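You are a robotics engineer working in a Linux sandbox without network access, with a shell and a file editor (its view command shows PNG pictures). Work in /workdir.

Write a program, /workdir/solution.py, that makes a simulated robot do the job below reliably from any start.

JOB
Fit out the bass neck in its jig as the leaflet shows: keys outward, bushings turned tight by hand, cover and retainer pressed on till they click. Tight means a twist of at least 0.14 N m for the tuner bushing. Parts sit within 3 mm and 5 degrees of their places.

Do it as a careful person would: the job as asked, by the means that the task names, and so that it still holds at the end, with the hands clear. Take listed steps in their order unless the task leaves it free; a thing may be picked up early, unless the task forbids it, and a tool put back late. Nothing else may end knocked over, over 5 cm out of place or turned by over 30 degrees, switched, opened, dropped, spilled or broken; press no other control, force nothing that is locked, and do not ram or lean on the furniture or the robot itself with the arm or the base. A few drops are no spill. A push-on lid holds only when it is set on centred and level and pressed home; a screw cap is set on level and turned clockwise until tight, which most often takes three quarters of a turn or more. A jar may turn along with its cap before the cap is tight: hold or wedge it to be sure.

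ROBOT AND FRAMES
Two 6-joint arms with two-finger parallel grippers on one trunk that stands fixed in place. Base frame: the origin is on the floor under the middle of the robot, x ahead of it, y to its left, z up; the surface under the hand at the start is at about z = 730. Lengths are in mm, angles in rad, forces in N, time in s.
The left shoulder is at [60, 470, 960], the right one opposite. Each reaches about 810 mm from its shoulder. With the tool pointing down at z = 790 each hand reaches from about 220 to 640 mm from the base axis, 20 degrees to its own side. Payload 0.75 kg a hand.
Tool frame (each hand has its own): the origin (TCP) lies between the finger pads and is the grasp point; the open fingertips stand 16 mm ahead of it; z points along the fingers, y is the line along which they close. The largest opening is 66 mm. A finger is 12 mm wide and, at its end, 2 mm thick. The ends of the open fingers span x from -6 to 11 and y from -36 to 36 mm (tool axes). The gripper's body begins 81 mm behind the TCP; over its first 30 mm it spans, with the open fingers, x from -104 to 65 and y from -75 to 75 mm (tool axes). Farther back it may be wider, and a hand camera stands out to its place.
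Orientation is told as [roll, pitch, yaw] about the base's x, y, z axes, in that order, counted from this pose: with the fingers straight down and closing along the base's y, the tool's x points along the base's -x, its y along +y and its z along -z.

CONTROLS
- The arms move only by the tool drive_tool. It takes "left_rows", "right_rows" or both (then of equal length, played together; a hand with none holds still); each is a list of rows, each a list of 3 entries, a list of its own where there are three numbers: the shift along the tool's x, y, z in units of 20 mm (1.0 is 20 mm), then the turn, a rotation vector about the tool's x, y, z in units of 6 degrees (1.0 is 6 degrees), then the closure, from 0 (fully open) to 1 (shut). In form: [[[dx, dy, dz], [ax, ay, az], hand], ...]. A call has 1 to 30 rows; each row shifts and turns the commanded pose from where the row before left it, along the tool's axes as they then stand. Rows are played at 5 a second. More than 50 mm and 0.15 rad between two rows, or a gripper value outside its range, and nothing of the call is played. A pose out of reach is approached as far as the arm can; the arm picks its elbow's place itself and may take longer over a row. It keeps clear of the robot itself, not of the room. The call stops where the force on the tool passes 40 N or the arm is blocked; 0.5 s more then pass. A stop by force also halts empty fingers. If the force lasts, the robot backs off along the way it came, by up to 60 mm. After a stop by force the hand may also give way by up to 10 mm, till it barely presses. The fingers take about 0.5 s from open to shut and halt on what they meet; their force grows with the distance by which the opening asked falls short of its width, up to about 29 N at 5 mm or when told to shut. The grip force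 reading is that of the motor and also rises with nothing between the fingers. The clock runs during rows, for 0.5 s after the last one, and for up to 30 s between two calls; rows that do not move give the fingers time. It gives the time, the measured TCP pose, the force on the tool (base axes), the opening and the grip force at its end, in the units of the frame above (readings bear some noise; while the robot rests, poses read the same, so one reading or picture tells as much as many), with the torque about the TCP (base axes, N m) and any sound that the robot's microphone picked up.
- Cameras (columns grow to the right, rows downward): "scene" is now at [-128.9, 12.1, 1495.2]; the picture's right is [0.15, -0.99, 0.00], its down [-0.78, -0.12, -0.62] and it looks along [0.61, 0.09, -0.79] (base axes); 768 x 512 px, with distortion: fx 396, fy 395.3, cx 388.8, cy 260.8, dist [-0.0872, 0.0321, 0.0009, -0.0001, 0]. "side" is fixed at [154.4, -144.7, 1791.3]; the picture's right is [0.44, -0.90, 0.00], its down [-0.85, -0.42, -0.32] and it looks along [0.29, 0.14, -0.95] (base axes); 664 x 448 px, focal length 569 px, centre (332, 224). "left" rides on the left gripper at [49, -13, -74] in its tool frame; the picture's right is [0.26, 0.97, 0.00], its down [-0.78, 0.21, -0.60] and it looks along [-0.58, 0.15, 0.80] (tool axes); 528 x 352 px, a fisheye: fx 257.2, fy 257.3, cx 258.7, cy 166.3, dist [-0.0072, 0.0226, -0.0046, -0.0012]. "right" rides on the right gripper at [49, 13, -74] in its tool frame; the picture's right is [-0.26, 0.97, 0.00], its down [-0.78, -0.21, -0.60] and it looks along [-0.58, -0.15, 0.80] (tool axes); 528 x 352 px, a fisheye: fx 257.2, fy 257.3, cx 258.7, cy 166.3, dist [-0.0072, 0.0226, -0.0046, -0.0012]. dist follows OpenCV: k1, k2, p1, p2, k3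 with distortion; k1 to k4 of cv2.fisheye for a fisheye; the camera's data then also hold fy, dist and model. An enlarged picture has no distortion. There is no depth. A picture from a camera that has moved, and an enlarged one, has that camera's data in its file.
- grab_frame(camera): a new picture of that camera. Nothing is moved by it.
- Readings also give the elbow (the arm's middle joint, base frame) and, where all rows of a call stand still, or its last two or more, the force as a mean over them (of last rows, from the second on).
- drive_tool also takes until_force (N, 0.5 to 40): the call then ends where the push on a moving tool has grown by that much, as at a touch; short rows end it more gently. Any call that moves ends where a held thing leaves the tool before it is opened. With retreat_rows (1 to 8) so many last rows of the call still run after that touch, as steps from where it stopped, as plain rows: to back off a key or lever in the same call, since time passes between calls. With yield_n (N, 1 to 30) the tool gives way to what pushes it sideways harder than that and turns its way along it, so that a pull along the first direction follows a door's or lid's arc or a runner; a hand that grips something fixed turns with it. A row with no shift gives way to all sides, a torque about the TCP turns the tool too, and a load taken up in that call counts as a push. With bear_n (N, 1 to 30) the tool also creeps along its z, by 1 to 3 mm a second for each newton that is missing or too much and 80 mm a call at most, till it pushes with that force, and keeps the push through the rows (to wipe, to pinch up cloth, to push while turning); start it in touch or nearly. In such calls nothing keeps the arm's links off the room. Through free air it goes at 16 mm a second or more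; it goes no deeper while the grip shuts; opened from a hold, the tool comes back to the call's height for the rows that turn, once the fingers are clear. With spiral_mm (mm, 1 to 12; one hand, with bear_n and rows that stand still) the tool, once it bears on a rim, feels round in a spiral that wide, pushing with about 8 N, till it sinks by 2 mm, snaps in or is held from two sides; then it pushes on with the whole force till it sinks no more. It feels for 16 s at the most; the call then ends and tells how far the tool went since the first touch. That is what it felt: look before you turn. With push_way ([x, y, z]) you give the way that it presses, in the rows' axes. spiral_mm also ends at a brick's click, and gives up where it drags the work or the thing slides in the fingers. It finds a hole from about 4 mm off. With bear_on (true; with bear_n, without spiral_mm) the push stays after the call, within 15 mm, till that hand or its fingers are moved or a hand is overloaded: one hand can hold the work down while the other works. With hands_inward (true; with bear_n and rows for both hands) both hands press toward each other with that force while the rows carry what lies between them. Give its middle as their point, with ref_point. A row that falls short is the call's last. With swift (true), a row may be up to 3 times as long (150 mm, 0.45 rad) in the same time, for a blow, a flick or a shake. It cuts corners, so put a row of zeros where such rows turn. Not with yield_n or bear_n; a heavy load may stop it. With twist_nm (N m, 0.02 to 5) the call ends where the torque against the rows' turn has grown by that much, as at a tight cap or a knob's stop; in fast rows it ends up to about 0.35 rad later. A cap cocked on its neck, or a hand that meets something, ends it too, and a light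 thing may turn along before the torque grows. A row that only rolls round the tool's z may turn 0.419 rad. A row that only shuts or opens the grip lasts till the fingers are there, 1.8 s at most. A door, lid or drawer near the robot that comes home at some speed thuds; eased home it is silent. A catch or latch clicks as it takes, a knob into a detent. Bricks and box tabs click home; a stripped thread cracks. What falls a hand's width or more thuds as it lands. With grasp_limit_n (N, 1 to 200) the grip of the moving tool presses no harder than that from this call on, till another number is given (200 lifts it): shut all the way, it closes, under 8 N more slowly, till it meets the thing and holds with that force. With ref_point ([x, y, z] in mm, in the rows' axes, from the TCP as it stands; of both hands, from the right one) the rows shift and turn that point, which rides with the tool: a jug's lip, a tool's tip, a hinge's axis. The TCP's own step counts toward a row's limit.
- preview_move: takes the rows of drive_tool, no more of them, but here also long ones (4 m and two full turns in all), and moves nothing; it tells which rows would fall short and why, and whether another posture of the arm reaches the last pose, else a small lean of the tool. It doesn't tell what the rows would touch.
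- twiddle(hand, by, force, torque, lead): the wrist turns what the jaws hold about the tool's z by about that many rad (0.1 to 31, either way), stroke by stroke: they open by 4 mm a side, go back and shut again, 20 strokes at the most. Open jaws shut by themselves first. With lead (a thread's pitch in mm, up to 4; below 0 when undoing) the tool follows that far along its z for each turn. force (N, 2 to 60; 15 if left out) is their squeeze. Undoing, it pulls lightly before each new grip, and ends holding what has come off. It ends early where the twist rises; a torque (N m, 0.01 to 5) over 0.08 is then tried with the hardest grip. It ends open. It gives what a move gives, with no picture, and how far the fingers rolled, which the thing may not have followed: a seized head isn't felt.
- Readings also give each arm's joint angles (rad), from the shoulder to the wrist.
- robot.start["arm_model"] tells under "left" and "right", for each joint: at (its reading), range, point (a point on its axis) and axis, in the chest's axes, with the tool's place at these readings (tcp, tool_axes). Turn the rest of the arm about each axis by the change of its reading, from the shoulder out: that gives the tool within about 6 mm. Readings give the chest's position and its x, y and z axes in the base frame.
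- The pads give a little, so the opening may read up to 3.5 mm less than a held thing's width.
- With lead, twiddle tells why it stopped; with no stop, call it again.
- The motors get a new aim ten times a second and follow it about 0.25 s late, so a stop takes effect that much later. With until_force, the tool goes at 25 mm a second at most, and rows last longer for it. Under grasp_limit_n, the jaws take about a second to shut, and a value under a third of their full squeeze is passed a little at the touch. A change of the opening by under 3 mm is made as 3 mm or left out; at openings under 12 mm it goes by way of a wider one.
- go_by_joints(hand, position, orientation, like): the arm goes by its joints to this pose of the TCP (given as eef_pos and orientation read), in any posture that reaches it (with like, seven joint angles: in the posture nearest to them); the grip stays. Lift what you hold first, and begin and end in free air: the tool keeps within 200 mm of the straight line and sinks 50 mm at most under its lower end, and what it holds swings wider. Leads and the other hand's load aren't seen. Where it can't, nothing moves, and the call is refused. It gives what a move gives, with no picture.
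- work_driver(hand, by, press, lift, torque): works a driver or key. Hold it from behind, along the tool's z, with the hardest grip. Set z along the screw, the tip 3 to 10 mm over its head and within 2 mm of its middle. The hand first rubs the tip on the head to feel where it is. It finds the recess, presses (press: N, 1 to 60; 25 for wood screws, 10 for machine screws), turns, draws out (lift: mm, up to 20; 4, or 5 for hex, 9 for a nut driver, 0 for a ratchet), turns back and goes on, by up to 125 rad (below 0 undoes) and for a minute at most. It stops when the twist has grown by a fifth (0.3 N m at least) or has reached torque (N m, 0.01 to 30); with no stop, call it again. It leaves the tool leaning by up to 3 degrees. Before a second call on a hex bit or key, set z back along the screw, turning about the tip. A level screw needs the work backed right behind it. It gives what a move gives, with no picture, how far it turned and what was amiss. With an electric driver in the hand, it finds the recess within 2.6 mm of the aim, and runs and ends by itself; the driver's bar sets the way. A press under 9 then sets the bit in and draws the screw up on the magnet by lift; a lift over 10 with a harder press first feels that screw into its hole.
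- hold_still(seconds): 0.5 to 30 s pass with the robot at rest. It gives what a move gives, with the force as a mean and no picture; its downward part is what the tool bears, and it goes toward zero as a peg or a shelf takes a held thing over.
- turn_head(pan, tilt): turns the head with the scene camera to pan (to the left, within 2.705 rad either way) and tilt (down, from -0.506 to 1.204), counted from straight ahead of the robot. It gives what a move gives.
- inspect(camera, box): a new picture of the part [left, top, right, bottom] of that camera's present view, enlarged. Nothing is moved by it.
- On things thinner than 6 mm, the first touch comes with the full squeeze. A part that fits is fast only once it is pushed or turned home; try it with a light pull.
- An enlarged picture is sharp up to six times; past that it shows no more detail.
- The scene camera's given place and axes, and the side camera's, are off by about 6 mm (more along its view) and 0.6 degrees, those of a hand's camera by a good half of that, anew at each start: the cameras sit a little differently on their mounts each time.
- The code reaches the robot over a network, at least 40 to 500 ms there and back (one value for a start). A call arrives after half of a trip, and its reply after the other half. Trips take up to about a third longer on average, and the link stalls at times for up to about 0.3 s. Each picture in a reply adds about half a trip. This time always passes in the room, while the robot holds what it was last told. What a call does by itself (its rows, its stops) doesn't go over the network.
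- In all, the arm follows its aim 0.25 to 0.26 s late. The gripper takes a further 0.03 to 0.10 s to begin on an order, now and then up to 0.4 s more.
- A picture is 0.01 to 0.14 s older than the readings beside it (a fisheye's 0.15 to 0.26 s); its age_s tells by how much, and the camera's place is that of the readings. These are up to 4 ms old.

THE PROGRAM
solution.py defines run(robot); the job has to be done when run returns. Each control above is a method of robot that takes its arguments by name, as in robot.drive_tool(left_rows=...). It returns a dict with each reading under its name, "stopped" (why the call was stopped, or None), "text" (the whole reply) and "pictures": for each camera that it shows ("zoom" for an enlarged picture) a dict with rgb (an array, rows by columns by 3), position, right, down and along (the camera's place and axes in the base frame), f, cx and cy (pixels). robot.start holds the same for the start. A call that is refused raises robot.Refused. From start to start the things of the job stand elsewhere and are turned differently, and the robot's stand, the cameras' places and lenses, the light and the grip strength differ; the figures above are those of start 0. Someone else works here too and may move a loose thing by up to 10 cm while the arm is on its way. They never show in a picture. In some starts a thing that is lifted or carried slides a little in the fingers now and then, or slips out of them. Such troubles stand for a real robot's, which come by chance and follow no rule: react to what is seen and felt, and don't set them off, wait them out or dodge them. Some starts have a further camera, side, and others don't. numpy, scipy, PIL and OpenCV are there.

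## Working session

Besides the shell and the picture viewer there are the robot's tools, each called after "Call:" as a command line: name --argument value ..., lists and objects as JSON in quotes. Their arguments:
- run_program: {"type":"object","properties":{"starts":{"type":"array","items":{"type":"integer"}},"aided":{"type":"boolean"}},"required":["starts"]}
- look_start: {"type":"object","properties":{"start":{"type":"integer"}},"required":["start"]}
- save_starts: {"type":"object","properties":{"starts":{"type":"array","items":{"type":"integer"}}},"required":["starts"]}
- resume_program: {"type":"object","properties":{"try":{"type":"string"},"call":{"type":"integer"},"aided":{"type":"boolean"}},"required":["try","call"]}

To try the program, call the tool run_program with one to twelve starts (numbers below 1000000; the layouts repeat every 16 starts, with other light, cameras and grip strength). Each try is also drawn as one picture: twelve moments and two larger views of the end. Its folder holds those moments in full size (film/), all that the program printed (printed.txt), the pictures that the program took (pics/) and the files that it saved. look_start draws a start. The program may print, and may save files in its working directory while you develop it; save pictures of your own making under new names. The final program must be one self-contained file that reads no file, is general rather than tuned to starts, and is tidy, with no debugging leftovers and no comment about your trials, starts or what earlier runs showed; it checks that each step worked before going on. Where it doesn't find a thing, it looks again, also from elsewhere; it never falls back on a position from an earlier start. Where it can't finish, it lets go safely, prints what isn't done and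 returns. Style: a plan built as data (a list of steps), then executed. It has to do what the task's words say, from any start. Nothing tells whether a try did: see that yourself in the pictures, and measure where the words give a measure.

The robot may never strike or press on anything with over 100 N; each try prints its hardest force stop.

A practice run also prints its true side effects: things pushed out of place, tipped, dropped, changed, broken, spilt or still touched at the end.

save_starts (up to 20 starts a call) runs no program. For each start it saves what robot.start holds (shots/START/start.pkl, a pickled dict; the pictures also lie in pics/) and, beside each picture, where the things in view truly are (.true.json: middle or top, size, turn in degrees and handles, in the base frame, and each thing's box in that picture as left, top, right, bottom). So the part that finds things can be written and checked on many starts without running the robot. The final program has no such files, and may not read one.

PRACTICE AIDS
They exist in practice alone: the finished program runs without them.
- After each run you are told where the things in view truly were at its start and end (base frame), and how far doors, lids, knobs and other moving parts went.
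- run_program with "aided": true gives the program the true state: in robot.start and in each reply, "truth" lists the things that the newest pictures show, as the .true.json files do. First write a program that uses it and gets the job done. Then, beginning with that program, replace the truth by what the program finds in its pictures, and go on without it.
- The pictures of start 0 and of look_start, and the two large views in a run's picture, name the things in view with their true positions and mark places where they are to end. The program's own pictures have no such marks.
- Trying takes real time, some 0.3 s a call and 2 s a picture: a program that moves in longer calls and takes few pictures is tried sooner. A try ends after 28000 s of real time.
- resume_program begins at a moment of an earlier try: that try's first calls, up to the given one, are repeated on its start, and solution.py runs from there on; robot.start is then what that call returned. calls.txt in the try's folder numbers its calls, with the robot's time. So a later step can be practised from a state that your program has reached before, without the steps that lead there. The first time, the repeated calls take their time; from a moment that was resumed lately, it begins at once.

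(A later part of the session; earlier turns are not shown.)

```bash
cd /workdir; cat src/i_plan.py src/k_hands.py
```

```text
# ------------------------------------------------------------------ regrasping

TIP = np.array([3.7, 0.0, 16.0])
TURNS = np.arange(24) * 15 * DEG


def across(turns):
    return [np.array([np.cos(a), np.sin(a), 0.0]) for a in turns]


class Pinch:
    """Two faces to hold a part by: their middle, the line across them, and how far the tips pass."""

    def __init__(self, point, axis, width, depth, cost=0.0, corner=False):
        self.point, self.axis, self.width = np.array(point, float), axis, width
        self.depth, self.cost, self.corner = depth, cost, corner

    def turned(self, S):
        return Pinch(apply(S, self.point), apply(S, self.axis), self.width, self.depth, self.cost, self.corner)

    def tools(self):
        """The tool poses, in the part's frame, that make this pinch."""
        first = unit(np.cross(self.axis, np.cross(self.axis, Z if abs(self.axis[2]) < 0.9 else X)))
        for angle in np.arange(72) * 5 * DEG:
            z = rot(angle * self.axis) @ first
            R = np.c_[np.cross(self.axis, z), self.axis, z]
            if self.corner:
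                down = R.T @ Z * np.sign(z[2])
                contact = TIP + 4.6 * X * np.clip(down[0] / 0.2, -1, 1) - self.depth * down
            else:
                contact = TIP - self.depth * Z
            yield pose(R, self.point - R @ contact)


def resting(shape, up):
    """The pose of a shape that rests on the plane z = 0 with this direction of its own upward."""
    up = unit(np.array(up, float))
    R = rot(unit(np.cross(up, Z) + 1e-9 * X) * angle_between(up, Z))
    return pose(R, -(R @ shape.middle) * (1, 1, 0) - Z * (shape.corners @ up).min())


class Kind:
    """How parts of one kind lie and can be held. Stands are the upward directions with which they can be
    set down, lies those in which they may be found. They look the same after 1/folds of a turn,
    and may be let fall by drop."""

    def __init__(self, name, count, stands, lies, pinches, folds=1, drop=0.0):
        self.shape, self.count, self.lies = SHAPES[name], count, lies
        self.pinches, self.folds, self.drop = pinches, folds, drop
        self.rests = [at(0, 0, 0, turn) @ resting(self.shape, up) for up in stands
                      for turn in (TURNS[:len(TURNS) // folds] if abs(up[2]) == 1 else TURNS)]

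    def grips(self):
        """All tool poses round the part at which only the pads touch it, with their pinches."""
        grips = [(G, pinch) for pinch in self.pinches for G in pinch.tools()
                 if all(room_between(shape, G @ place, self.shape, np.eye(4), 1.0) > 0
                        for shape, place in hand_at(pinch.width + 1.5 + 30 * abs(pinch.axis[2])))]
        turns = [at(0, 0, 0, 2 * np.pi * k / self.folds) for k in range(self.folds)]
        return (np.array([S @ G for S in turns for G, _ in grips]),
                [pinch.turned(S) for S in turns for _, pinch in grips])


KINDS = {
    "neck": Kind("neck", 1, [], [Z], [Pinch((0, NECK_BALANCE, 17), side * ry(roll * DEG) @ X, 50.8, 8, abs(roll) / 5)
                                      for side in (1, -1) for roll in (0, 4, 8, -4, -8)]),
    "tuner": Kind("tuner", 5, [Z], [Z, (0.11, 0.92, -0.37), (-0.21, -0.95, -0.22), (-0.2, -0.98, 0), (0.14, 0.99, 0),
                                    (0.99, 0, -0.11), (-0.61, 0, -0.79)],
                  [Pinch((0, 0, 33), axis, 9.2, 8) for axis in across(TURNS)]),
    "washer": Kind("washer", 5, [Z], [Z],
                   [Pinch((0, 0, 1), Y, 21.5, 3.5, 0, True), Pinch((0, 0, 1), Y, 21.5, 0.8, 0.5, True)], 24, 3.5),
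    "bushing": Kind("bushing", 5, [Z, Y], [Z, -Z, Y, (0, 0.95, 0.32)],
                    [Pinch((0, 0, 13.6), Y, 18.9, 2.0, 0, True), Pinch((0, 0, 13.6), X, 21.5, 3.5, 1.0),
                     Pinch((0, 0, 4.5), X, 11.8, 3.0, 0.5)], 6),
    "nut": Kind("nut", 1, [Z, Y, -Y], [Z, -Z, Y, -Y],
                [Pinch((0, 0, 7), Y, 5, 1.5, 0, True), Pinch((0, 0, 5.5), X, 45.3, 2, 0.3, True)], 2, 1.0),
    "cover": Kind("cover", 1, [Z, X, -X], [Z, -Z, (0.83, 0.13, 0.54), (-0.83, 0.13, 0.54), (0.65, 0, 0.76), (-0.65, 0, 0.76),
                                           (0.99, 0.16, 0), (-0.99, 0.16, 0)],
                  [Pinch((0, 0, 8.4), side * axis, width, depth, cost, True) for side in (1, -1)
                   for axis, width, depth, cost in ((Y, 30.8, 2.2, 0), (Y, 30.8, 1.2, 0.7), (X, 18.3, 2.2, 1.5))], 1, 2.5),
    "retainer": Kind("retainer", 1, [Z, X], [Z, -Z, X, (0.88, 0, 0.47)], [Pinch((0, 0, 14.3), Y, 16, 3.0, 0, True)], 24, 1.0),
}
PALM_CORNERS = np.vstack([np.c_[corners, np.ones(8)] for _, _, corners in SHAPES["palm"].solids])


def tip_corners(width):
    return np.array([[x, y, TIP[2]] for x in (-1.5, 8.9) for y in (-width / 2, width / 2)])


class Carry:
    """One hand takes a part by a grip and sets it down at a pose."""

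    def __init__(self, arm, grip, pinch, goal, final):
        self.arm, self.grip, self.pinch, self.goal, self.final = arm, grip, pinch, goal, final


class Planner:
    """Finds the cheapest chain of carries that brings a part to one of its goals."""

    def __init__(self, cell, part):
        self.cell, self.part, self.kind = cell, part, KINDS[part.kind]
        self.grips, self.pinches = self.kind.grips
        self.arms = list(cell.arms.values())
        self.extra = np.array([pinch.cost for pinch in self.pinches])
        self.tips = np.array([apply(G, tip_corners(pinch.width)) for G, pinch in zip(self.grips, self.pinches)])

    def heights(self, points, floor):
        """How far points are above a level floor, or with none given, from whatever stands there."""
        if floor is not None:
            return points[..., 2] - floor
        flat = points.reshape(-1, 3)
        return np.min([thing.shape.clearance(apply(inv(thing.T), flat), 0.0) for thing in self.cell.things
                       if thing is not self.part and length(thing.centre - flat[0]) < thing.shape.radius + 70],
                      0).reshape(points.shape[:2])

    def costs(self, T, floor=None):
        """For each hand and grip, how awkward it is to take the part at T, and to leave it there."""
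        slant = np.arccos(np.clip(-self.grips[:, :3, 2] @ T[2, :3], -1, 1))
        low = (T[2] @ self.grips @ PALM_CORNERS.T).min(1)
        upright = np.flatnonzero((slant < 62 * DEG) & (low > TABLE_Z))
        costs = np.full((2, 2, len(self.grips)), np.inf, np.float32)
        if len(upright):
            tools, tips = T @ self.grips[upright], apply(T, self.tips[upright])
            plain = [1 + (slant[upright] / (40 * DEG)) ** 2 + arm.strain(tools) + self.extra[upright] for arm in self.arms]
            for table, rise in zip(costs, (0.0, self.kind.drop)):
                table[:, upright] = np.where(self.heights(tips + rise * Z, floor).min(1) > -0.3, plain, np.inf)
        return costs.reshape(2, -1)

    def crowding(self, T, index, drop):
        """The cost of what stands near a grip on the part at T."""
        index %= len(self.grips)
        tool, width = T @ self.grips[index], self.pinches[index].width
        if min(self.cell.room(shifted(tool, drop * Z), opening, self.part, cap=1.0) for opening in (width, width + 6)) < -0.4:
            return np.inf
        room = self.cell.room(shifted(tool, 8 * Z), width + 10, self.part, cap=7.0)
        return np.inf if room < 1 else (1 - room / 7) ** 2 * 2

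    def spots(self):
        """Level places where the part may be set down on its way."""
        places = [(x, y, z) for x, z in ((JIG_X, POCKET_Z), (66, 0), (0, 0)) for y in range(-300, 101, 40) if z == 0 or y > -140]
        return self.cell.roomy(places, self.part)

    def plan(self, goals):
        """The first carry of the best chain."""
        part, count = self.part, len(self.grips)
        places = [part.T, *goals]
        table = [self.costs(T) for T in places]
        chain = self.search(places, np.array(table), len(goals), 1)
        if chain is None:
            for spot, rest in itertools.product(self.spots(), self.kind.rests):
                places.append(spot @ rest)
                table.append(self.costs(places[-1], spot[2, 3]))
            chain = self.search(places, np.array(table), len(goals), 5)
        if chain is None:
            raise Trouble(f"no way is seen to carry the {part.kind}")
        (_, taken), (place, left) = chain[:2]
        grip = self.grips[taken % count]
        return Carry(self.arms[taken // count], grip, self.pinches[taken % count],
                     places[place] @ self.grips[left % count] @ inv(grip), place <= len(goals))

    def search(self, places, table, goals, most):
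        """The (place, grip) pairs of the cheapest chain of carries; what stands around is checked as needed."""
        take, leave = table.transpose(1, 0, 2)
        alike, checked = np.arange(take.shape[1]).reshape(2, self.kind.folds, -1), set()
        for _ in range(400):
            to_go = [np.where((np.arange(len(places)) - 1) % len(places) < goals, 0, np.inf)]
            held = []
            while not (held and np.isfinite(to_go[-1][0])):
                ends = np.flatnonzero(np.isfinite(to_go[-1]))
                if len(held) == most or not len(ends):
                    return None
                best = (leave[ends] + to_go[-1][ends, None]).min(0)[alike].min(1, keepdims=True)
                held.append(np.broadcast_to(best, alike.shape).ravel())
                useful = np.flatnonzero(np.isfinite(held[-1]))
                to_go.append((take[:, useful] + held[-1][useful]).min(1, initial=np.inf))
            chain, place = [], 0
            for holding, rest in zip(held[::-1], to_go[-2::-1]):
                grip = np.argmin(take[place] + holding)
                hand, _, k = np.unravel_index(grip, alike.shape)
                same = alike[hand, :, k]
                end, fold = divmod(np.argmin(leave[:, same] + rest[:, None]), len(same))
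                chain += [(place, grip), (end, same[fold])]
                place = end
            fresh = {(k % 2, *pair) for k, pair in enumerate(chain)} - checked
            if not fresh:
                return chain
            for leaving, place, grip in fresh:
                (take, leave)[leaving][place, grip] += self.crowding(places[place], grip, self.kind.drop * leaving)
            checked |= fresh
        return None
# ------------------------------------------------------------------- handling

ON_THE_FLAT = spread(5, 0.1, 0.2, 10)
NECK_WEIGHT = 7.0


class Lost(Trouble):
    """A part is not where it was thought to be."""


def pushing(force):
    return np.array([0, 0, -force, 0, 0, 0.0])


def backed(tool, height):
    """A tool's pose raised in the way that keeps a part midway between its fingers."""
    return shifted(tool, height * unit(Z - tool[:3, 1] * tool[2, 1]))


class Hands(Scout):
    """Picking up, setting down and seating."""

    def opening_for(self, part, job):
        tool = backed(part.T @ job.grip, 4)
        widths = np.minimum(OPENING, job.pinch.width + np.array([20.0, 15.0, 10.0, 7.0]))
        return max(widths, key=lambda w: min(self.room(tool, w, part), (w - job.pinch.width) / 2, 3.5))

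    def pick(self, part, job):
        """Take a part by a grip and lift it; False if it lies otherwise than planned for."""
        arm, expected = job.arm, part.T
        opening = self.opening_for(part, job)
        arm.closure = 1 - opening / OPENING
        over = apply(part.T, part.shape.corners)[:, 2].max() - apply(part.T @ job.grip, tip_corners(0))[:, 2].min() + 3
        self.travel(arm, backed(part.T @ job.grip, max(over + 4, 24)))
        for attempt in range(4):
            if not self.look(arm, apply(part.T, job.pinch.point), part, ON_THE_FLAT):
                raise Lost(f"a {part.kind} is not where it was seen")
            moved = gap(expected, part.T)
            if length(moved[:3]) > 6 or length(moved[3:]) > 10 * DEG:
                return False
            arm.settle(backed(part.T @ job.grip, 10 if opening > job.pinch.width + 18 else max(over, 8)), 1.0, 3)
            if attempt == 0:
                self.look(arm, apply(part.T, job.pinch.point), part, ON_THE_FLAT)
            tool = part.T @ job.grip
            lands = self.room(shifted(tool, -1.5 * Z), job.pinch.width + 2, part, cap=1.0) < 0
            arm.follow(arm.line(shifted(tool, -Z), 5), pushing(2.5 * lands))
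            miss = gap(tool, arm.tool)
            if length(miss[:2]) < 2.0 and abs(miss[2]) < (1.5 if lands else 2.0):
                break
            arm.move(backed(arm.tool, 14), 7)
        else:
            raise Trouble(f"the fingers do not get round the {part.kind}")
        arm.grip(0)
        if abs(arm.width + 1.0 - job.pinch.width) > 2.5:
            raise Lost(f"the fingers did not close on the {part.kind}")
        inside = inv(arm.tool) @ part.T
        inside[1, 3] -= apply(inside, job.pinch.point)[1]
        part.put(inside, about(apply(inside, job.pinch.point), inside, (1, 0.3, 0.7, 0.8, 4, 3)), arm)
        arm.held, arm.job, arm.taken_at = part, job, arm.tool
        arm.load = -pushing(NECK_WEIGHT * (part.kind == "neck"))
        arm.move(shifted(arm.tool, 22 * Z), 6)
        self.check_hold(arm)
        return True

    def check_hold(self, arm, target=None, watcher=None, size=220):
        """See how the part sits in the fingers now."""
        part, inside = arm.held, self.belief[arm.held]
        pivot = apply(inside, arm.job.pinch.point)
        self.belief.fade(part, 1.0, about(pivot, inside, (0.15, 0.03, 0.1, 0.05, 0.5, 0.3)))
        slide = about(pivot, inside, (2.5, 0.3, 2, 1, 10, 6) if part.kind != "neck" else (3, 0.3, 2, 1.5, 3, 1))
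        if not self.look(watcher or arm, apply(arm.tool, pivot) if target is None else target, part, slide, size):
            raise Lost(f"the {part.kind} is not in the fingers as it should be")

    def see(self, arm, part, slide=None):
        """Make out a part that has been let go: from where the hand is, or else from other sides."""
        if not self.look(arm, part.centre, part, slide):
            for swing, tilt in ((0, -10), (70, 10), (-70, 10)):
                if self.measure(self.visit(part.centre, 60, swing, tilt), part, 0.4, slide).found:
                    return
            raise Lost(f"the {part.kind} is not seen where it was put")

    def holding_at(self, arm, T, rise=0.0):
        """The tool's pose that has the held part at T, or so much above it."""
        return shifted(T, rise * Z) @ inv(self.belief[arm.held])

    def release(self, arm, T, cov):
        """Open the fingers and lift them off the part, which is then expected at T."""
        part = arm.held
        arm.load = np.zeros(6)
        arm.grip(arm.width + 9)
        part.put(T, cov)
        arm.held = None
        arm.move(shifted(arm.tool, 28 * Z), 9)

    def free_rise(self, arm, T):
        """How near to T the fingertips let the held part come down."""
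        return next((h for h in np.arange(0, 6, 0.5)
                     if self.room(self.holding_at(arm, T, h), arm.width, arm.held, cap=1.0) > 0), 6.0)

    def set_down(self, arm, T):
        """Stand the held part on a level place, and see how it comes to rest."""
        part = arm.held
        self.travel(arm, self.holding_at(arm, T, 14))
        self.check_hold(arm)
        foot = apply(part.T, part.shape.corners)[:, 2].min() - apply(T, part.shape.corners)[:, 2].min()
        T = shifted(T, (part.T[2, 3] - T[2, 3] - foot) * Z)
        arm.move(self.holding_at(arm, T, self.free_rise(arm, T) - 0.7), 4)
        self.release(arm, shifted(T, (part.T[:3, 3] - T[:3, 3]) * (1, 1, 0)), spread(1.2, 0.1, 0.2, 3))
        if T[2, 2] < 0.9 or not self.look(arm, part.centre, part, ON_THE_FLAT):
            part.sure = False
            self.examine(part.kind, np.r_[part.centre[:2], apply(T, part.shape.corners)[:, 2].min()])
            self.forget([part])

    def bring(self, kind, goals):
        """Get a part into a hand that can take it to one of the goals, regrasping on the way."""
        for _ in range(10):
            part = self.find(kind)
            job = Planner(self, part).plan(goals)
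            if self.pick(part, job):
                if job.final:
                    return job.arm, part, job.goal
                self.set_down(job.arm, job.goal)
        raise Trouble(f"the {kind} could not be brought to its place")

    def let_go(self, arm):
        """Put back what a hand still holds, open it and lift it clear."""
        part, arm.trim = arm.held, np.zeros(6)
        if part and arm.width > arm.job.pinch.width - 4:
            with contextlib.suppress(Trouble):
                self.travel(arm, shifted(arm.taken_at, 20 * Z), 25)
                arm.move(shifted(arm.taken_at, 0.5 * Z), 4)
        if part:
            part.put(part.T, spread(3, 1, 3, 3))
        arm.held, arm.load = None, np.zeros(6)
        arm.grip(max(arm.width, min(arm.width + 12, 40 + 26 * (part is self.neck))))
        arm.follow(arm.paced([arm.q, arm.raised(arm.tool, 40)], 10))

    def press(self, part):
        """Press on a part's top with shut fingers, harder and harder, till it clicks."""
        def poses_for(arm):
            grid = np.array(list(itertools.product(range(-90, 91, 30), range(0, 46, 5))))
            poses = [tool_at(top, arm.heading(top) + a * DEG, b * DEG) @ at(-TIP[0] - 4.6 * (b > 0), 0, -TIP[2]) for a, b in grid]
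            return np.array(poses), ((grid / (90, 15)) ** 2).sum(1)

        top = apply(part.T, part.shape.corners[:, 2].max() * Z)
        arm, T = self.easiest(self.arms.values(), poses_for, lambda T: self.room(T, 0, part) > 1.5)
        clicks, arm.closure = arm.clicks, 1.0
        self.travel(arm, shifted(T, 20 * Z))
        self.bearings(arm, top)
        arm.settle(shifted(T, 5 * Z), 0.8, 4)
        arm.move(T, 3)
        for force in (6, 11, 16, 20, 24, 27, 30, 32):
            arm.follow([arm.joints(shifted(T, -Z))] * 2, pushing(force))
            if arm.clicks > clicks or length(arm.force) > 32:
                break
        arm.follow([arm.joints(T)] * 2)
        arm.move(shifted(T, 25 * Z), 8)
        return arm, arm.clicks > clicks

    def seat(self, arm, goal, rim, sink, force=4.0, tip=(0, 0, 0)):
        """Put the held part's tip into its hole. It meets the rim so high above the goal, and must sink so far."""
        part = arm.held

        def height():
            return apply(part.T, tip)[2] - apply(goal, tip)[2]

        self.travel(arm, self.holding_at(arm, goal, rim + 12))
        for attempt in range(4):
            self.check_hold(arm, apply(goal, tip) + rim * Z)
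            arm.settle(self.holding_at(arm, goal, rim + 3.5), 0.8, 3, apply(self.belief[part], tip))
            self.check_hold(arm, apply(goal, tip) + rim * Z)
            arm.move(self.holding_at(arm, goal, rim - 1), 3)
            for round_ in range(4):
                if height() < rim - sink:
                    return
                arm.stir(self.holding_at(arm, goal, rim - sink - 0.3), 1.6 + 0.5 * round_, pushing(force))
            if height() < rim - sink:
                return
            arm.move(shifted(arm.tool, 12 * Z), 4)
        raise Trouble(f"the {part.kind} does not go in")
```

```bash
cd /workdir; cat src/j_survey.py
```

```text
# ------------------------------------------------------------- finding things

LOOSE = ("tuner", "washer", "bushing", "nut", "cover", "retainer")
LEANS = [rz(2 * np.pi * k / n) @ ry(tilt * DEG) @ Z for tilt, n in ((18, 6), (36, 10)) for k in range(n)]
TILES = [np.array([x, y, 0.0]) for x in (-35, 115, 265, 415) for y in range(-540, 461, 200)]
TILE_HALF, TILE_PIXELS, MAT_HEIGHT = (80, 105), np.array([64, 43]), 740.0


class Chart:
    """The edges of a view by their direction, laid out on a level grid a little above a point."""

    def __init__(self, view, foot, half, pixel, margin):
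        self.view, self.centre, self.pixel = view, foot + 8 * Z, pixel
        self.half, self.margin = (np.array(half) / pixel).astype(int), int(margin / pixel)
        dx, dy = (cv2.Sobel(view.image, -1, *order) / 8 for order in ((1, 0), (0, 1)))
        xx, yy, xy = (dx * dx).sum(2), (dy * dy).sum(2), (dx * dy).sum(2)
        contrast = ((xx + yy) / 2 + np.hypot((xx - yy) / 2, xy)) / (2.5 + 0.05 * view.image.mean(2)) ** 2
        strength, angle = view.gate * contrast / (1 + contrast), np.arctan2(2 * xy, xx - yy)
        xs, ys = (np.arange(-n, n + 1) * pixel for n in self.half + self.margin)
        uv = view.project(self.centre + np.stack(np.meshgrid(xs, ys, 0.0, indexing="ij"), -1)[:, :, 0])
        slack = np.ones((1 + 2 * int(0.6 * pixel * view.f[0] / length(view.eye - self.centre) + 0.5),) * 2)
        maps = np.array([view.sample(uv, cv2.dilate(strength * np.maximum(np.cos(angle - k * np.pi / 4), 0) ** 2, slack))
                         for k in range(8)])
        self.maps = (maps - 0.6 * maps.mean(0)) * view.within(uv)

    def scores(self, shape, T):
        """How well the edges fit a shape at T, for each shift on the grid; both main directions have to fit."""
        trace, eye = Trace(self.view, shape, T, most=90), self.view.eye
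        rays = apply(T, trace.points) - eye
        cells = (eye + rays * (self.centre[2] - eye[2]) / rays[:, 2:] - self.centre)[:, :2] / self.pixel
        cells = np.clip(cells.round().astype(int) + self.margin, 0, 2 * self.margin)
        doubled = (trace.normals @ (1, 1j)) ** 2
        turns = (np.angle(doubled) * 4 / np.pi).round().astype(int) % 8
        crosswise = ((doubled * np.conj(doubled @ trace.span)).real < 0).astype(int)
        totals, (rows, columns) = np.zeros((2, *(2 * self.half + 1)), np.float32), 2 * self.half + 1
        for (i, j), k, half, span in zip(cells, turns, crosswise, trace.span):
            cv2.scaleAdd(self.maps[k, i:i + rows, j:j + columns], span, totals[half], totals[half])
        means = totals / (np.bincount(crosswise, trace.span, 2)[:, None, None] + 1e-6).astype(np.float32)
        return 0.7 * means.min(0) + 0.3 * means.max(0)

    def best(self, shape, poses, count, least):
        """The best places for a shape in one of these poses, each with its score."""
        scores = np.array([self.scores(shape, T) for T in poses])
        top = scores.max(0)
        peaks = np.argwhere((top >= cv2.dilate(top, np.ones((13, 13)))) & (top > least))
        return [(top[i, j], shifted(poses[scores[:, i, j].argmax()], np.r_[((i, j) - self.half) * self.pixel, 0]))
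                for i, j in sorted(peaks, key=lambda peak: -top[tuple(peak)])[:count]]


def outlines(view, shape, foot, half):
    """The best places for a large shape that lies flat near a point."""
    middle = shape.rows[:, :3].mean(0) * (1, 1, 0)
    poses = [at(*foot, turn) @ at(*-middle) for turn in np.arange(0, 360, 1.5) * DEG]
    return [T for _, T in Chart(view, foot, half, 4.0, 600).best(shape, poses, 3, 0.0)]


def narrowed(views, shape, T, cov, known=()):
    """A shape's fit to several views, one after the other."""
    backed = span = 0.0
    for view in views:
        fit = match(view, shape, T, cov + spread(0.2, 0.2, 0.02, 0.02), known)
        if fit.score > 0.4 and fit.span > 150:
            drive = (fit.information + np.linalg.inv(3 * cov)) @ gap(T, fit.T)
            cov = np.linalg.inv(np.linalg.inv(cov) + fit.information)
            T = nudged(T, cov @ drive)
        backed, span = backed + fit.score * fit.span, span + fit.span
    return Fit(T, np.linalg.inv(cov), backed / (span + 1e-9), span)


def turnings(kind, up, foot):
    """Poses of a shape that rests at a point, turned all round in steps that suit its size."""
    shape = SHAPES[kind]
    period = 2 * np.pi / (KINDS[kind].folds if abs(up[2]) == 1 else 1)
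    count = int(np.ceil(period / np.clip(4 / shape.radius, 3 * DEG, 20 * DEG)))
    return [at(*foot, period * k / count) @ resting(shape, up) for k in range(count)]


def sift(view, foot):
    """Keep only the edges beside grey or black, as the parts look from afar."""
    scale, logs = view.f[0] / length(view.eye - foot), np.log(view.image + 14)
    tint = logs - logs.mean(2, keepdims=True)
    grey = 1 / (1 + ((tint * tint).sum(2) / 0.15 ** 2) ** 3)
    dark = (tint[..., 0] > tint[..., 1]) / (1 + (view.image.max(2) / 55) ** 8)
    odd = cv2.erode(np.maximum(grey, dark).astype(np.float32), np.ones((int(0.5 * scale + 1),) * 2))
    view.gate = cv2.dilate(odd, np.ones((2 * int(1.2 * scale + 0.5) + 1,) * 2))


def explain(view, known):
    """Make a view blind to the edges of known things."""
    for shape, T in known:
        trace = Trace(view, shape, T, [other for other in known if other[1] is not T], 4000)
        along = trace.normals[:, ::-1] * (1, -1) * trace.scale[:, None] * shape.step * 0.6
        cv2.polylines(view.blind, np.stack([trace.uv - along, trace.uv + along], 1).round().astype(np.int32), False, 1, 3)


def grounded(kind, T, eye, known):
    """A part seen at T, moved along the line of sight on to what bears it; and whether that is level there."""
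    shape = SHAPES[kind]
    middle, foot = apply(T, shape.middle), apply(T, shape.corners)[:, 2].min()
    levels = [place[2, 3] + top for other, place in known if other is SHAPES["neck"] for top in (BOARD_Z, HEAD_Z)]
    for level in sorted(levels + [PLATE_Z, POCKET_Z, 0.0, TABLE_Z] + [8.0] * (kind == "washer"), reverse=True):
        shift = (eye - middle) * (level - foot) / (eye - middle)[2]
        under = np.r_[(middle + shift)[:2], level - 0.8]
        if any(other.inside(apply(inv(place), [under]))[0] for other, place in known):
            break
    return shifted(T, shift), np.abs(under[[0, 0, 1, 1]] - MAT).min() > 0.7 * shape.radius


class Sighting:
    """A part that a picture may show; worth is the length of its edges that is found beyond chance."""

    def __init__(self, kind, view, fit, cov, level):
        self.kind, self.shape, self.view, self.cov, self.level = kind, SHAPES[kind], view, cov, level
        self.thing = None
        self.take(fit)

    def take(self, fit):
        self.T, self.score, self.worth = fit.T, fit.score, (fit.score - 0.25) * fit.span * (1 + 0.15 * self.level)
        self.centre = apply(fit.T, self.shape.middle)
        self.foot = np.r_[self.centre[:2], apply(fit.T, self.shape.corners)[:, 2].min()]


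def sightings(view, foot, half, kinds, known, thorough):
    """What a sifted view may show of parts round a point: upright ones, or with more thoroughness
    also lying and then leaning ones."""
    chart = Chart(view, foot, half, 1.0, 70)
    if (chart.maps.max(0)[55:-55, 55:-55] > 0.4).sum() < 60:
        return []
    found = []
    for kind in kinds:
        shape, lies = SHAPES[kind], KINDS[kind].lies[:None if thorough else 1]
        leans = LEANS[:0 if thorough < 2 else None]
        guesses = [(*guess, k < len(lies)) for k, up in enumerate(lies + leans)
                   for guess in chart.best(shape, turnings(kind, up, foot), 6, 0.22)]
        for _, T, rests in sorted(guesses, key=lambda guess: -guess[0] - 0.03 * guess[2])[:12 + 6 * thorough]:
            T, level = grounded(kind, T, view.eye, known)
            middle, level = apply(T, shape.middle), level and rests
            cov = about(middle, T, (1.5, 1.5, 0.2, 0.4, 0.4, 6) if level else (2, 2, 4, 6, 6, 6))
            if middle[0] > MAT[0] - 25:
                fit = refine(view, shape, T, T, 3 * cov, known, (3.0, 2.0, 1.0))
                found.append(Sighting(kind, view, fit, cov, level))
    return found


def distinct(seen, least):
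    """The best of these sightings, each with edges of its own."""
    kept = []
    for one in sorted(seen, key=lambda one: -one.worth):
        if one.worth > least:
            eye = one.view.eye
            points = apply(one.T, one.shape.showing(apply(inv(one.T), eye))[::3, :3])
            taken = [other.shape.hides(apply(inv(other.T), points + (points - eye) * 0.2), apply(inv(other.T), eye), 1.5)
                     for other in kept]
            if np.sum(taken, 0).astype(bool).mean() < 0.3:
                kept.append(one)
    return kept


class Scout(Cell):
    """Finding the kit and its parts. Leads are sightings that no hand's camera has confirmed yet."""

    def __init__(self, robot):
        super().__init__(robot)
        self.leads, self.neck = [], None

    def known(self):
        return [(thing.shape, thing.T) for thing in self.things if thing.sure or thing.kind not in LOOSE]

    def forget(self, things):
        for thing in things:
            self.things.remove(thing)
            self.belief.forget(thing)

    def kit_fit(self, views, T, cov):
        return narrowed(views, self.kit.shape, T, cov, [(shape, T @ place) for shape, place in self.known()[1:]])

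    def overview(self):
        """Find the kit with the head's camera; gives the whole picture and its enlarged tiles in the kit's frame."""
        anchor = self.neck if self.neck and self.neck.fitted else self.kit
        for pan, tilt in ((0.0, 0.95), (0.3, 0.85), (-0.3, 0.85)):
            self.robot.turn_head(pan=pan, tilt=tilt)
            whole = View(self.robot.grab_frame(camera="scene")["pictures"]["scene"])
            places = outlines(whole, anchor.shape, np.array([500, 0, MAT_HEIGHT + anchor.T[2, 3]]), (350, 450))
            fit = max((self.kit_fit([whole], T @ inv(anchor.T), spread(8, 8, 0.8, 1.5)) for T in places),
                      key=lambda fit: fit.score)
            if fit.score > 0.45:
                break
        else:
            raise Trouble("the jig is not seen")
        views = [whole]
        for foot in TILES:
            middle = np.clip(whole.project(apply(fit.T, foot + 8 * Z)), TILE_PIXELS, whole.size - TILE_PIXELS)
            box = np.r_[middle - TILE_PIXELS, middle + TILE_PIXELS].round().astype(int)
            views.append(View(self.robot.inspect(camera="scene", box=box.tolist())["pictures"]["zoom"]))
        T = self.kit_fit(views + views, fit.T, spread(4, 6, 0.6, 0.6)).T
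        upright = rot(np.cross(T[:3, 2], Z))
        self.place_kit(pose(upright @ T[:3, :3], whole.eye + upright @ (T[:3, 3] - whole.eye)))
        for view in views:
            view.T = inv(T) @ view.T
        return views

    def place_kit(self, T):
        """Tell the arms where the kit stands, unless they know that already."""
        if self.kit_place is None or length(gap(self.kit_place, T) * (1, 1, 0, 0, 0, 400)) > 4:
            self.kit_place = T
            for arm in self.arms.values():
                arm.start_over(inv(T))

    def place_neck(self, views):
        shape = SHAPES["neck"]
        fits = [narrowed(views, shape, T, about(apply(T, shape.middle), T, (4, 4, 0.02, 0.003, 0.01, 1)), self.known()[:1])
                for T in outlines(views[0], shape, np.zeros(3), (160, 160))]
        fit = max(fits, key=lambda fit: fit.score)
        if fit.score < 0.45:
            raise Trouble("the neck is not seen lying flat")
        cov = spread(0.5, 0.1, 0.02, 0.1)
        if self.neck is None:
            self.neck = Thing("neck", self.belief, fit.T, cov)
            self.things.append(self.neck)
        self.neck.put(at(*fit.T[:2, 3], 0, yaw_of(fit.T)), cov)
        self.neck.sure = True

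    def survey(self):
        """Park the arms and find anew where the loose parts lie."""
        self.park_both()
        views = self.overview()
        self.forget([thing for thing in self.things if thing.kind in LOOSE and not thing.fitted])
        if self.neck is None or not self.neck.fitted:
            self.place_neck(views)
        known, seen = self.known(), []
        for thorough in (0, 2):
            kinds = [kind for kind in LOOSE if sum(one.kind == kind and one.worth > 60 for one in seen) < self.missing(kind)]
            for view, foot in zip(views[1:], TILES):
                view.blind[:] = 0
                view.blank(LEAFLET)
                for _, _, corners in self.neck.shape.solids[:0 if thorough else None]:
                    view.blank(apply(self.neck.T, corners))
                sift(view, foot)
                explain(view, known + [(one.shape, one.T) for one in seen if one.worth > 100])
                seen += sightings(view, foot, TILE_HALF, kinds, known, thorough)
            seen = distinct(seen, 12)
        self.leads = seen
        for kind in LOOSE:
            for one in [one for one in seen if one.kind == kind and one.worth > 35][:self.missing(kind)]:
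                one.thing = Thing(kind, self.belief, one.T, one.cov)
                self.things.append(one.thing)
        for arm in self.arms.values():
            if not arm.oriented:
                self.orient(arm)

    def missing(self, kind):
        return KINDS[kind].count - len(self.parts(kind, True))

    def examine(self, kind, foot):
        """Look closely at a place, and put what is seen there in place of what was supposed."""
        known, views = self.known(), []
        for swing, tilt in ((0, -10), (75, 15)):
            views.append(self.visit(foot + 10 * Z, 70, swing, tilt))
            explain(views[-1], known)
            if len(views) == 1:
                seen = sorted(sightings(views[0], foot, (15, 15), [kind], known, 1), key=lambda one: -one.worth)
                if seen and seen[0].level and seen[0].score > 0.55 and seen[0].worth > 80 and not any(
                        one.worth > 0.75 * seen[0].worth and abs(one.T[2, 2] - seen[0].T[2, 2]) > 0.1 for one in seen):
                    break
        else:
            for kinds in ([kind], LOOSE):
                seen = [one for view in views for one in sightings(view, foot, (25, 25), kinds, known, 2)]
                seen = sorted(seen, key=lambda one: -one.worth)[:12]
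                for one in seen:
                    one.take(narrowed(views, one.shape, one.T, one.cov, known))
                seen = sorted([one for one in seen if one.score > 0.45 and one.worth > 100], key=lambda one: -one.worth)
                if seen and seen[0].score > 0.55:
                    break
        spots = [foot] + [one.foot for one in seen[:1]]
        spent = [lead for lead in self.leads if min(length((lead.foot - spot)[:2]) for spot in spots) < 12]
        self.leads = [lead for lead in self.leads if lead not in spent]
        self.forget([lead.thing for lead in spent if lead.thing])
        for one in seen[:1]:
            part = Thing(one.kind, self.belief, one.T, one.cov * (1.0 if one.level else 0.1))
            self.things.append(part)
            self.aim_view(views[-1])
            part.sure = self.measure(views[-1], part).found
            if not part.sure:
                self.forget([part])

    def sweep(self):
        """Search the table with the hands' cameras."""
        known, seen = self.known(), []
        kinds = [kind for kind in LOOSE if len(self.parts(kind)) < self.missing(kind)]
        for foot in TILES[:18]:
            with contextlib.suppress(Trouble):
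                view = self.visit(foot, 130, 0, -20, size=None)
                view.blank(LEAFLET)
                explain(view, known)
                seen += sightings(view, foot, TILE_HALF, kinds, known, 1)
        self.leads += distinct(seen, 12)

    def find(self, kind):
        """A loose part of this kind that a hand's camera has confirmed."""
        for search, tries in ((None, 1), (self.survey, 6), (self.sweep, 10)):
            if search:
                search()
            for k in range(tries + 1):
                for part in reversed(self.parts(kind)):
                    if part.sure:
                        return part
                if self.leads and k < tries:
                    lead = max(self.leads, key=lambda lead: lead.worth * (5 if lead.kind == kind else 0.1 if lead.thing else 1))
                    self.examine(lead.kind, lead.foot)
        raise Trouble(f"no {kind} is found")
```

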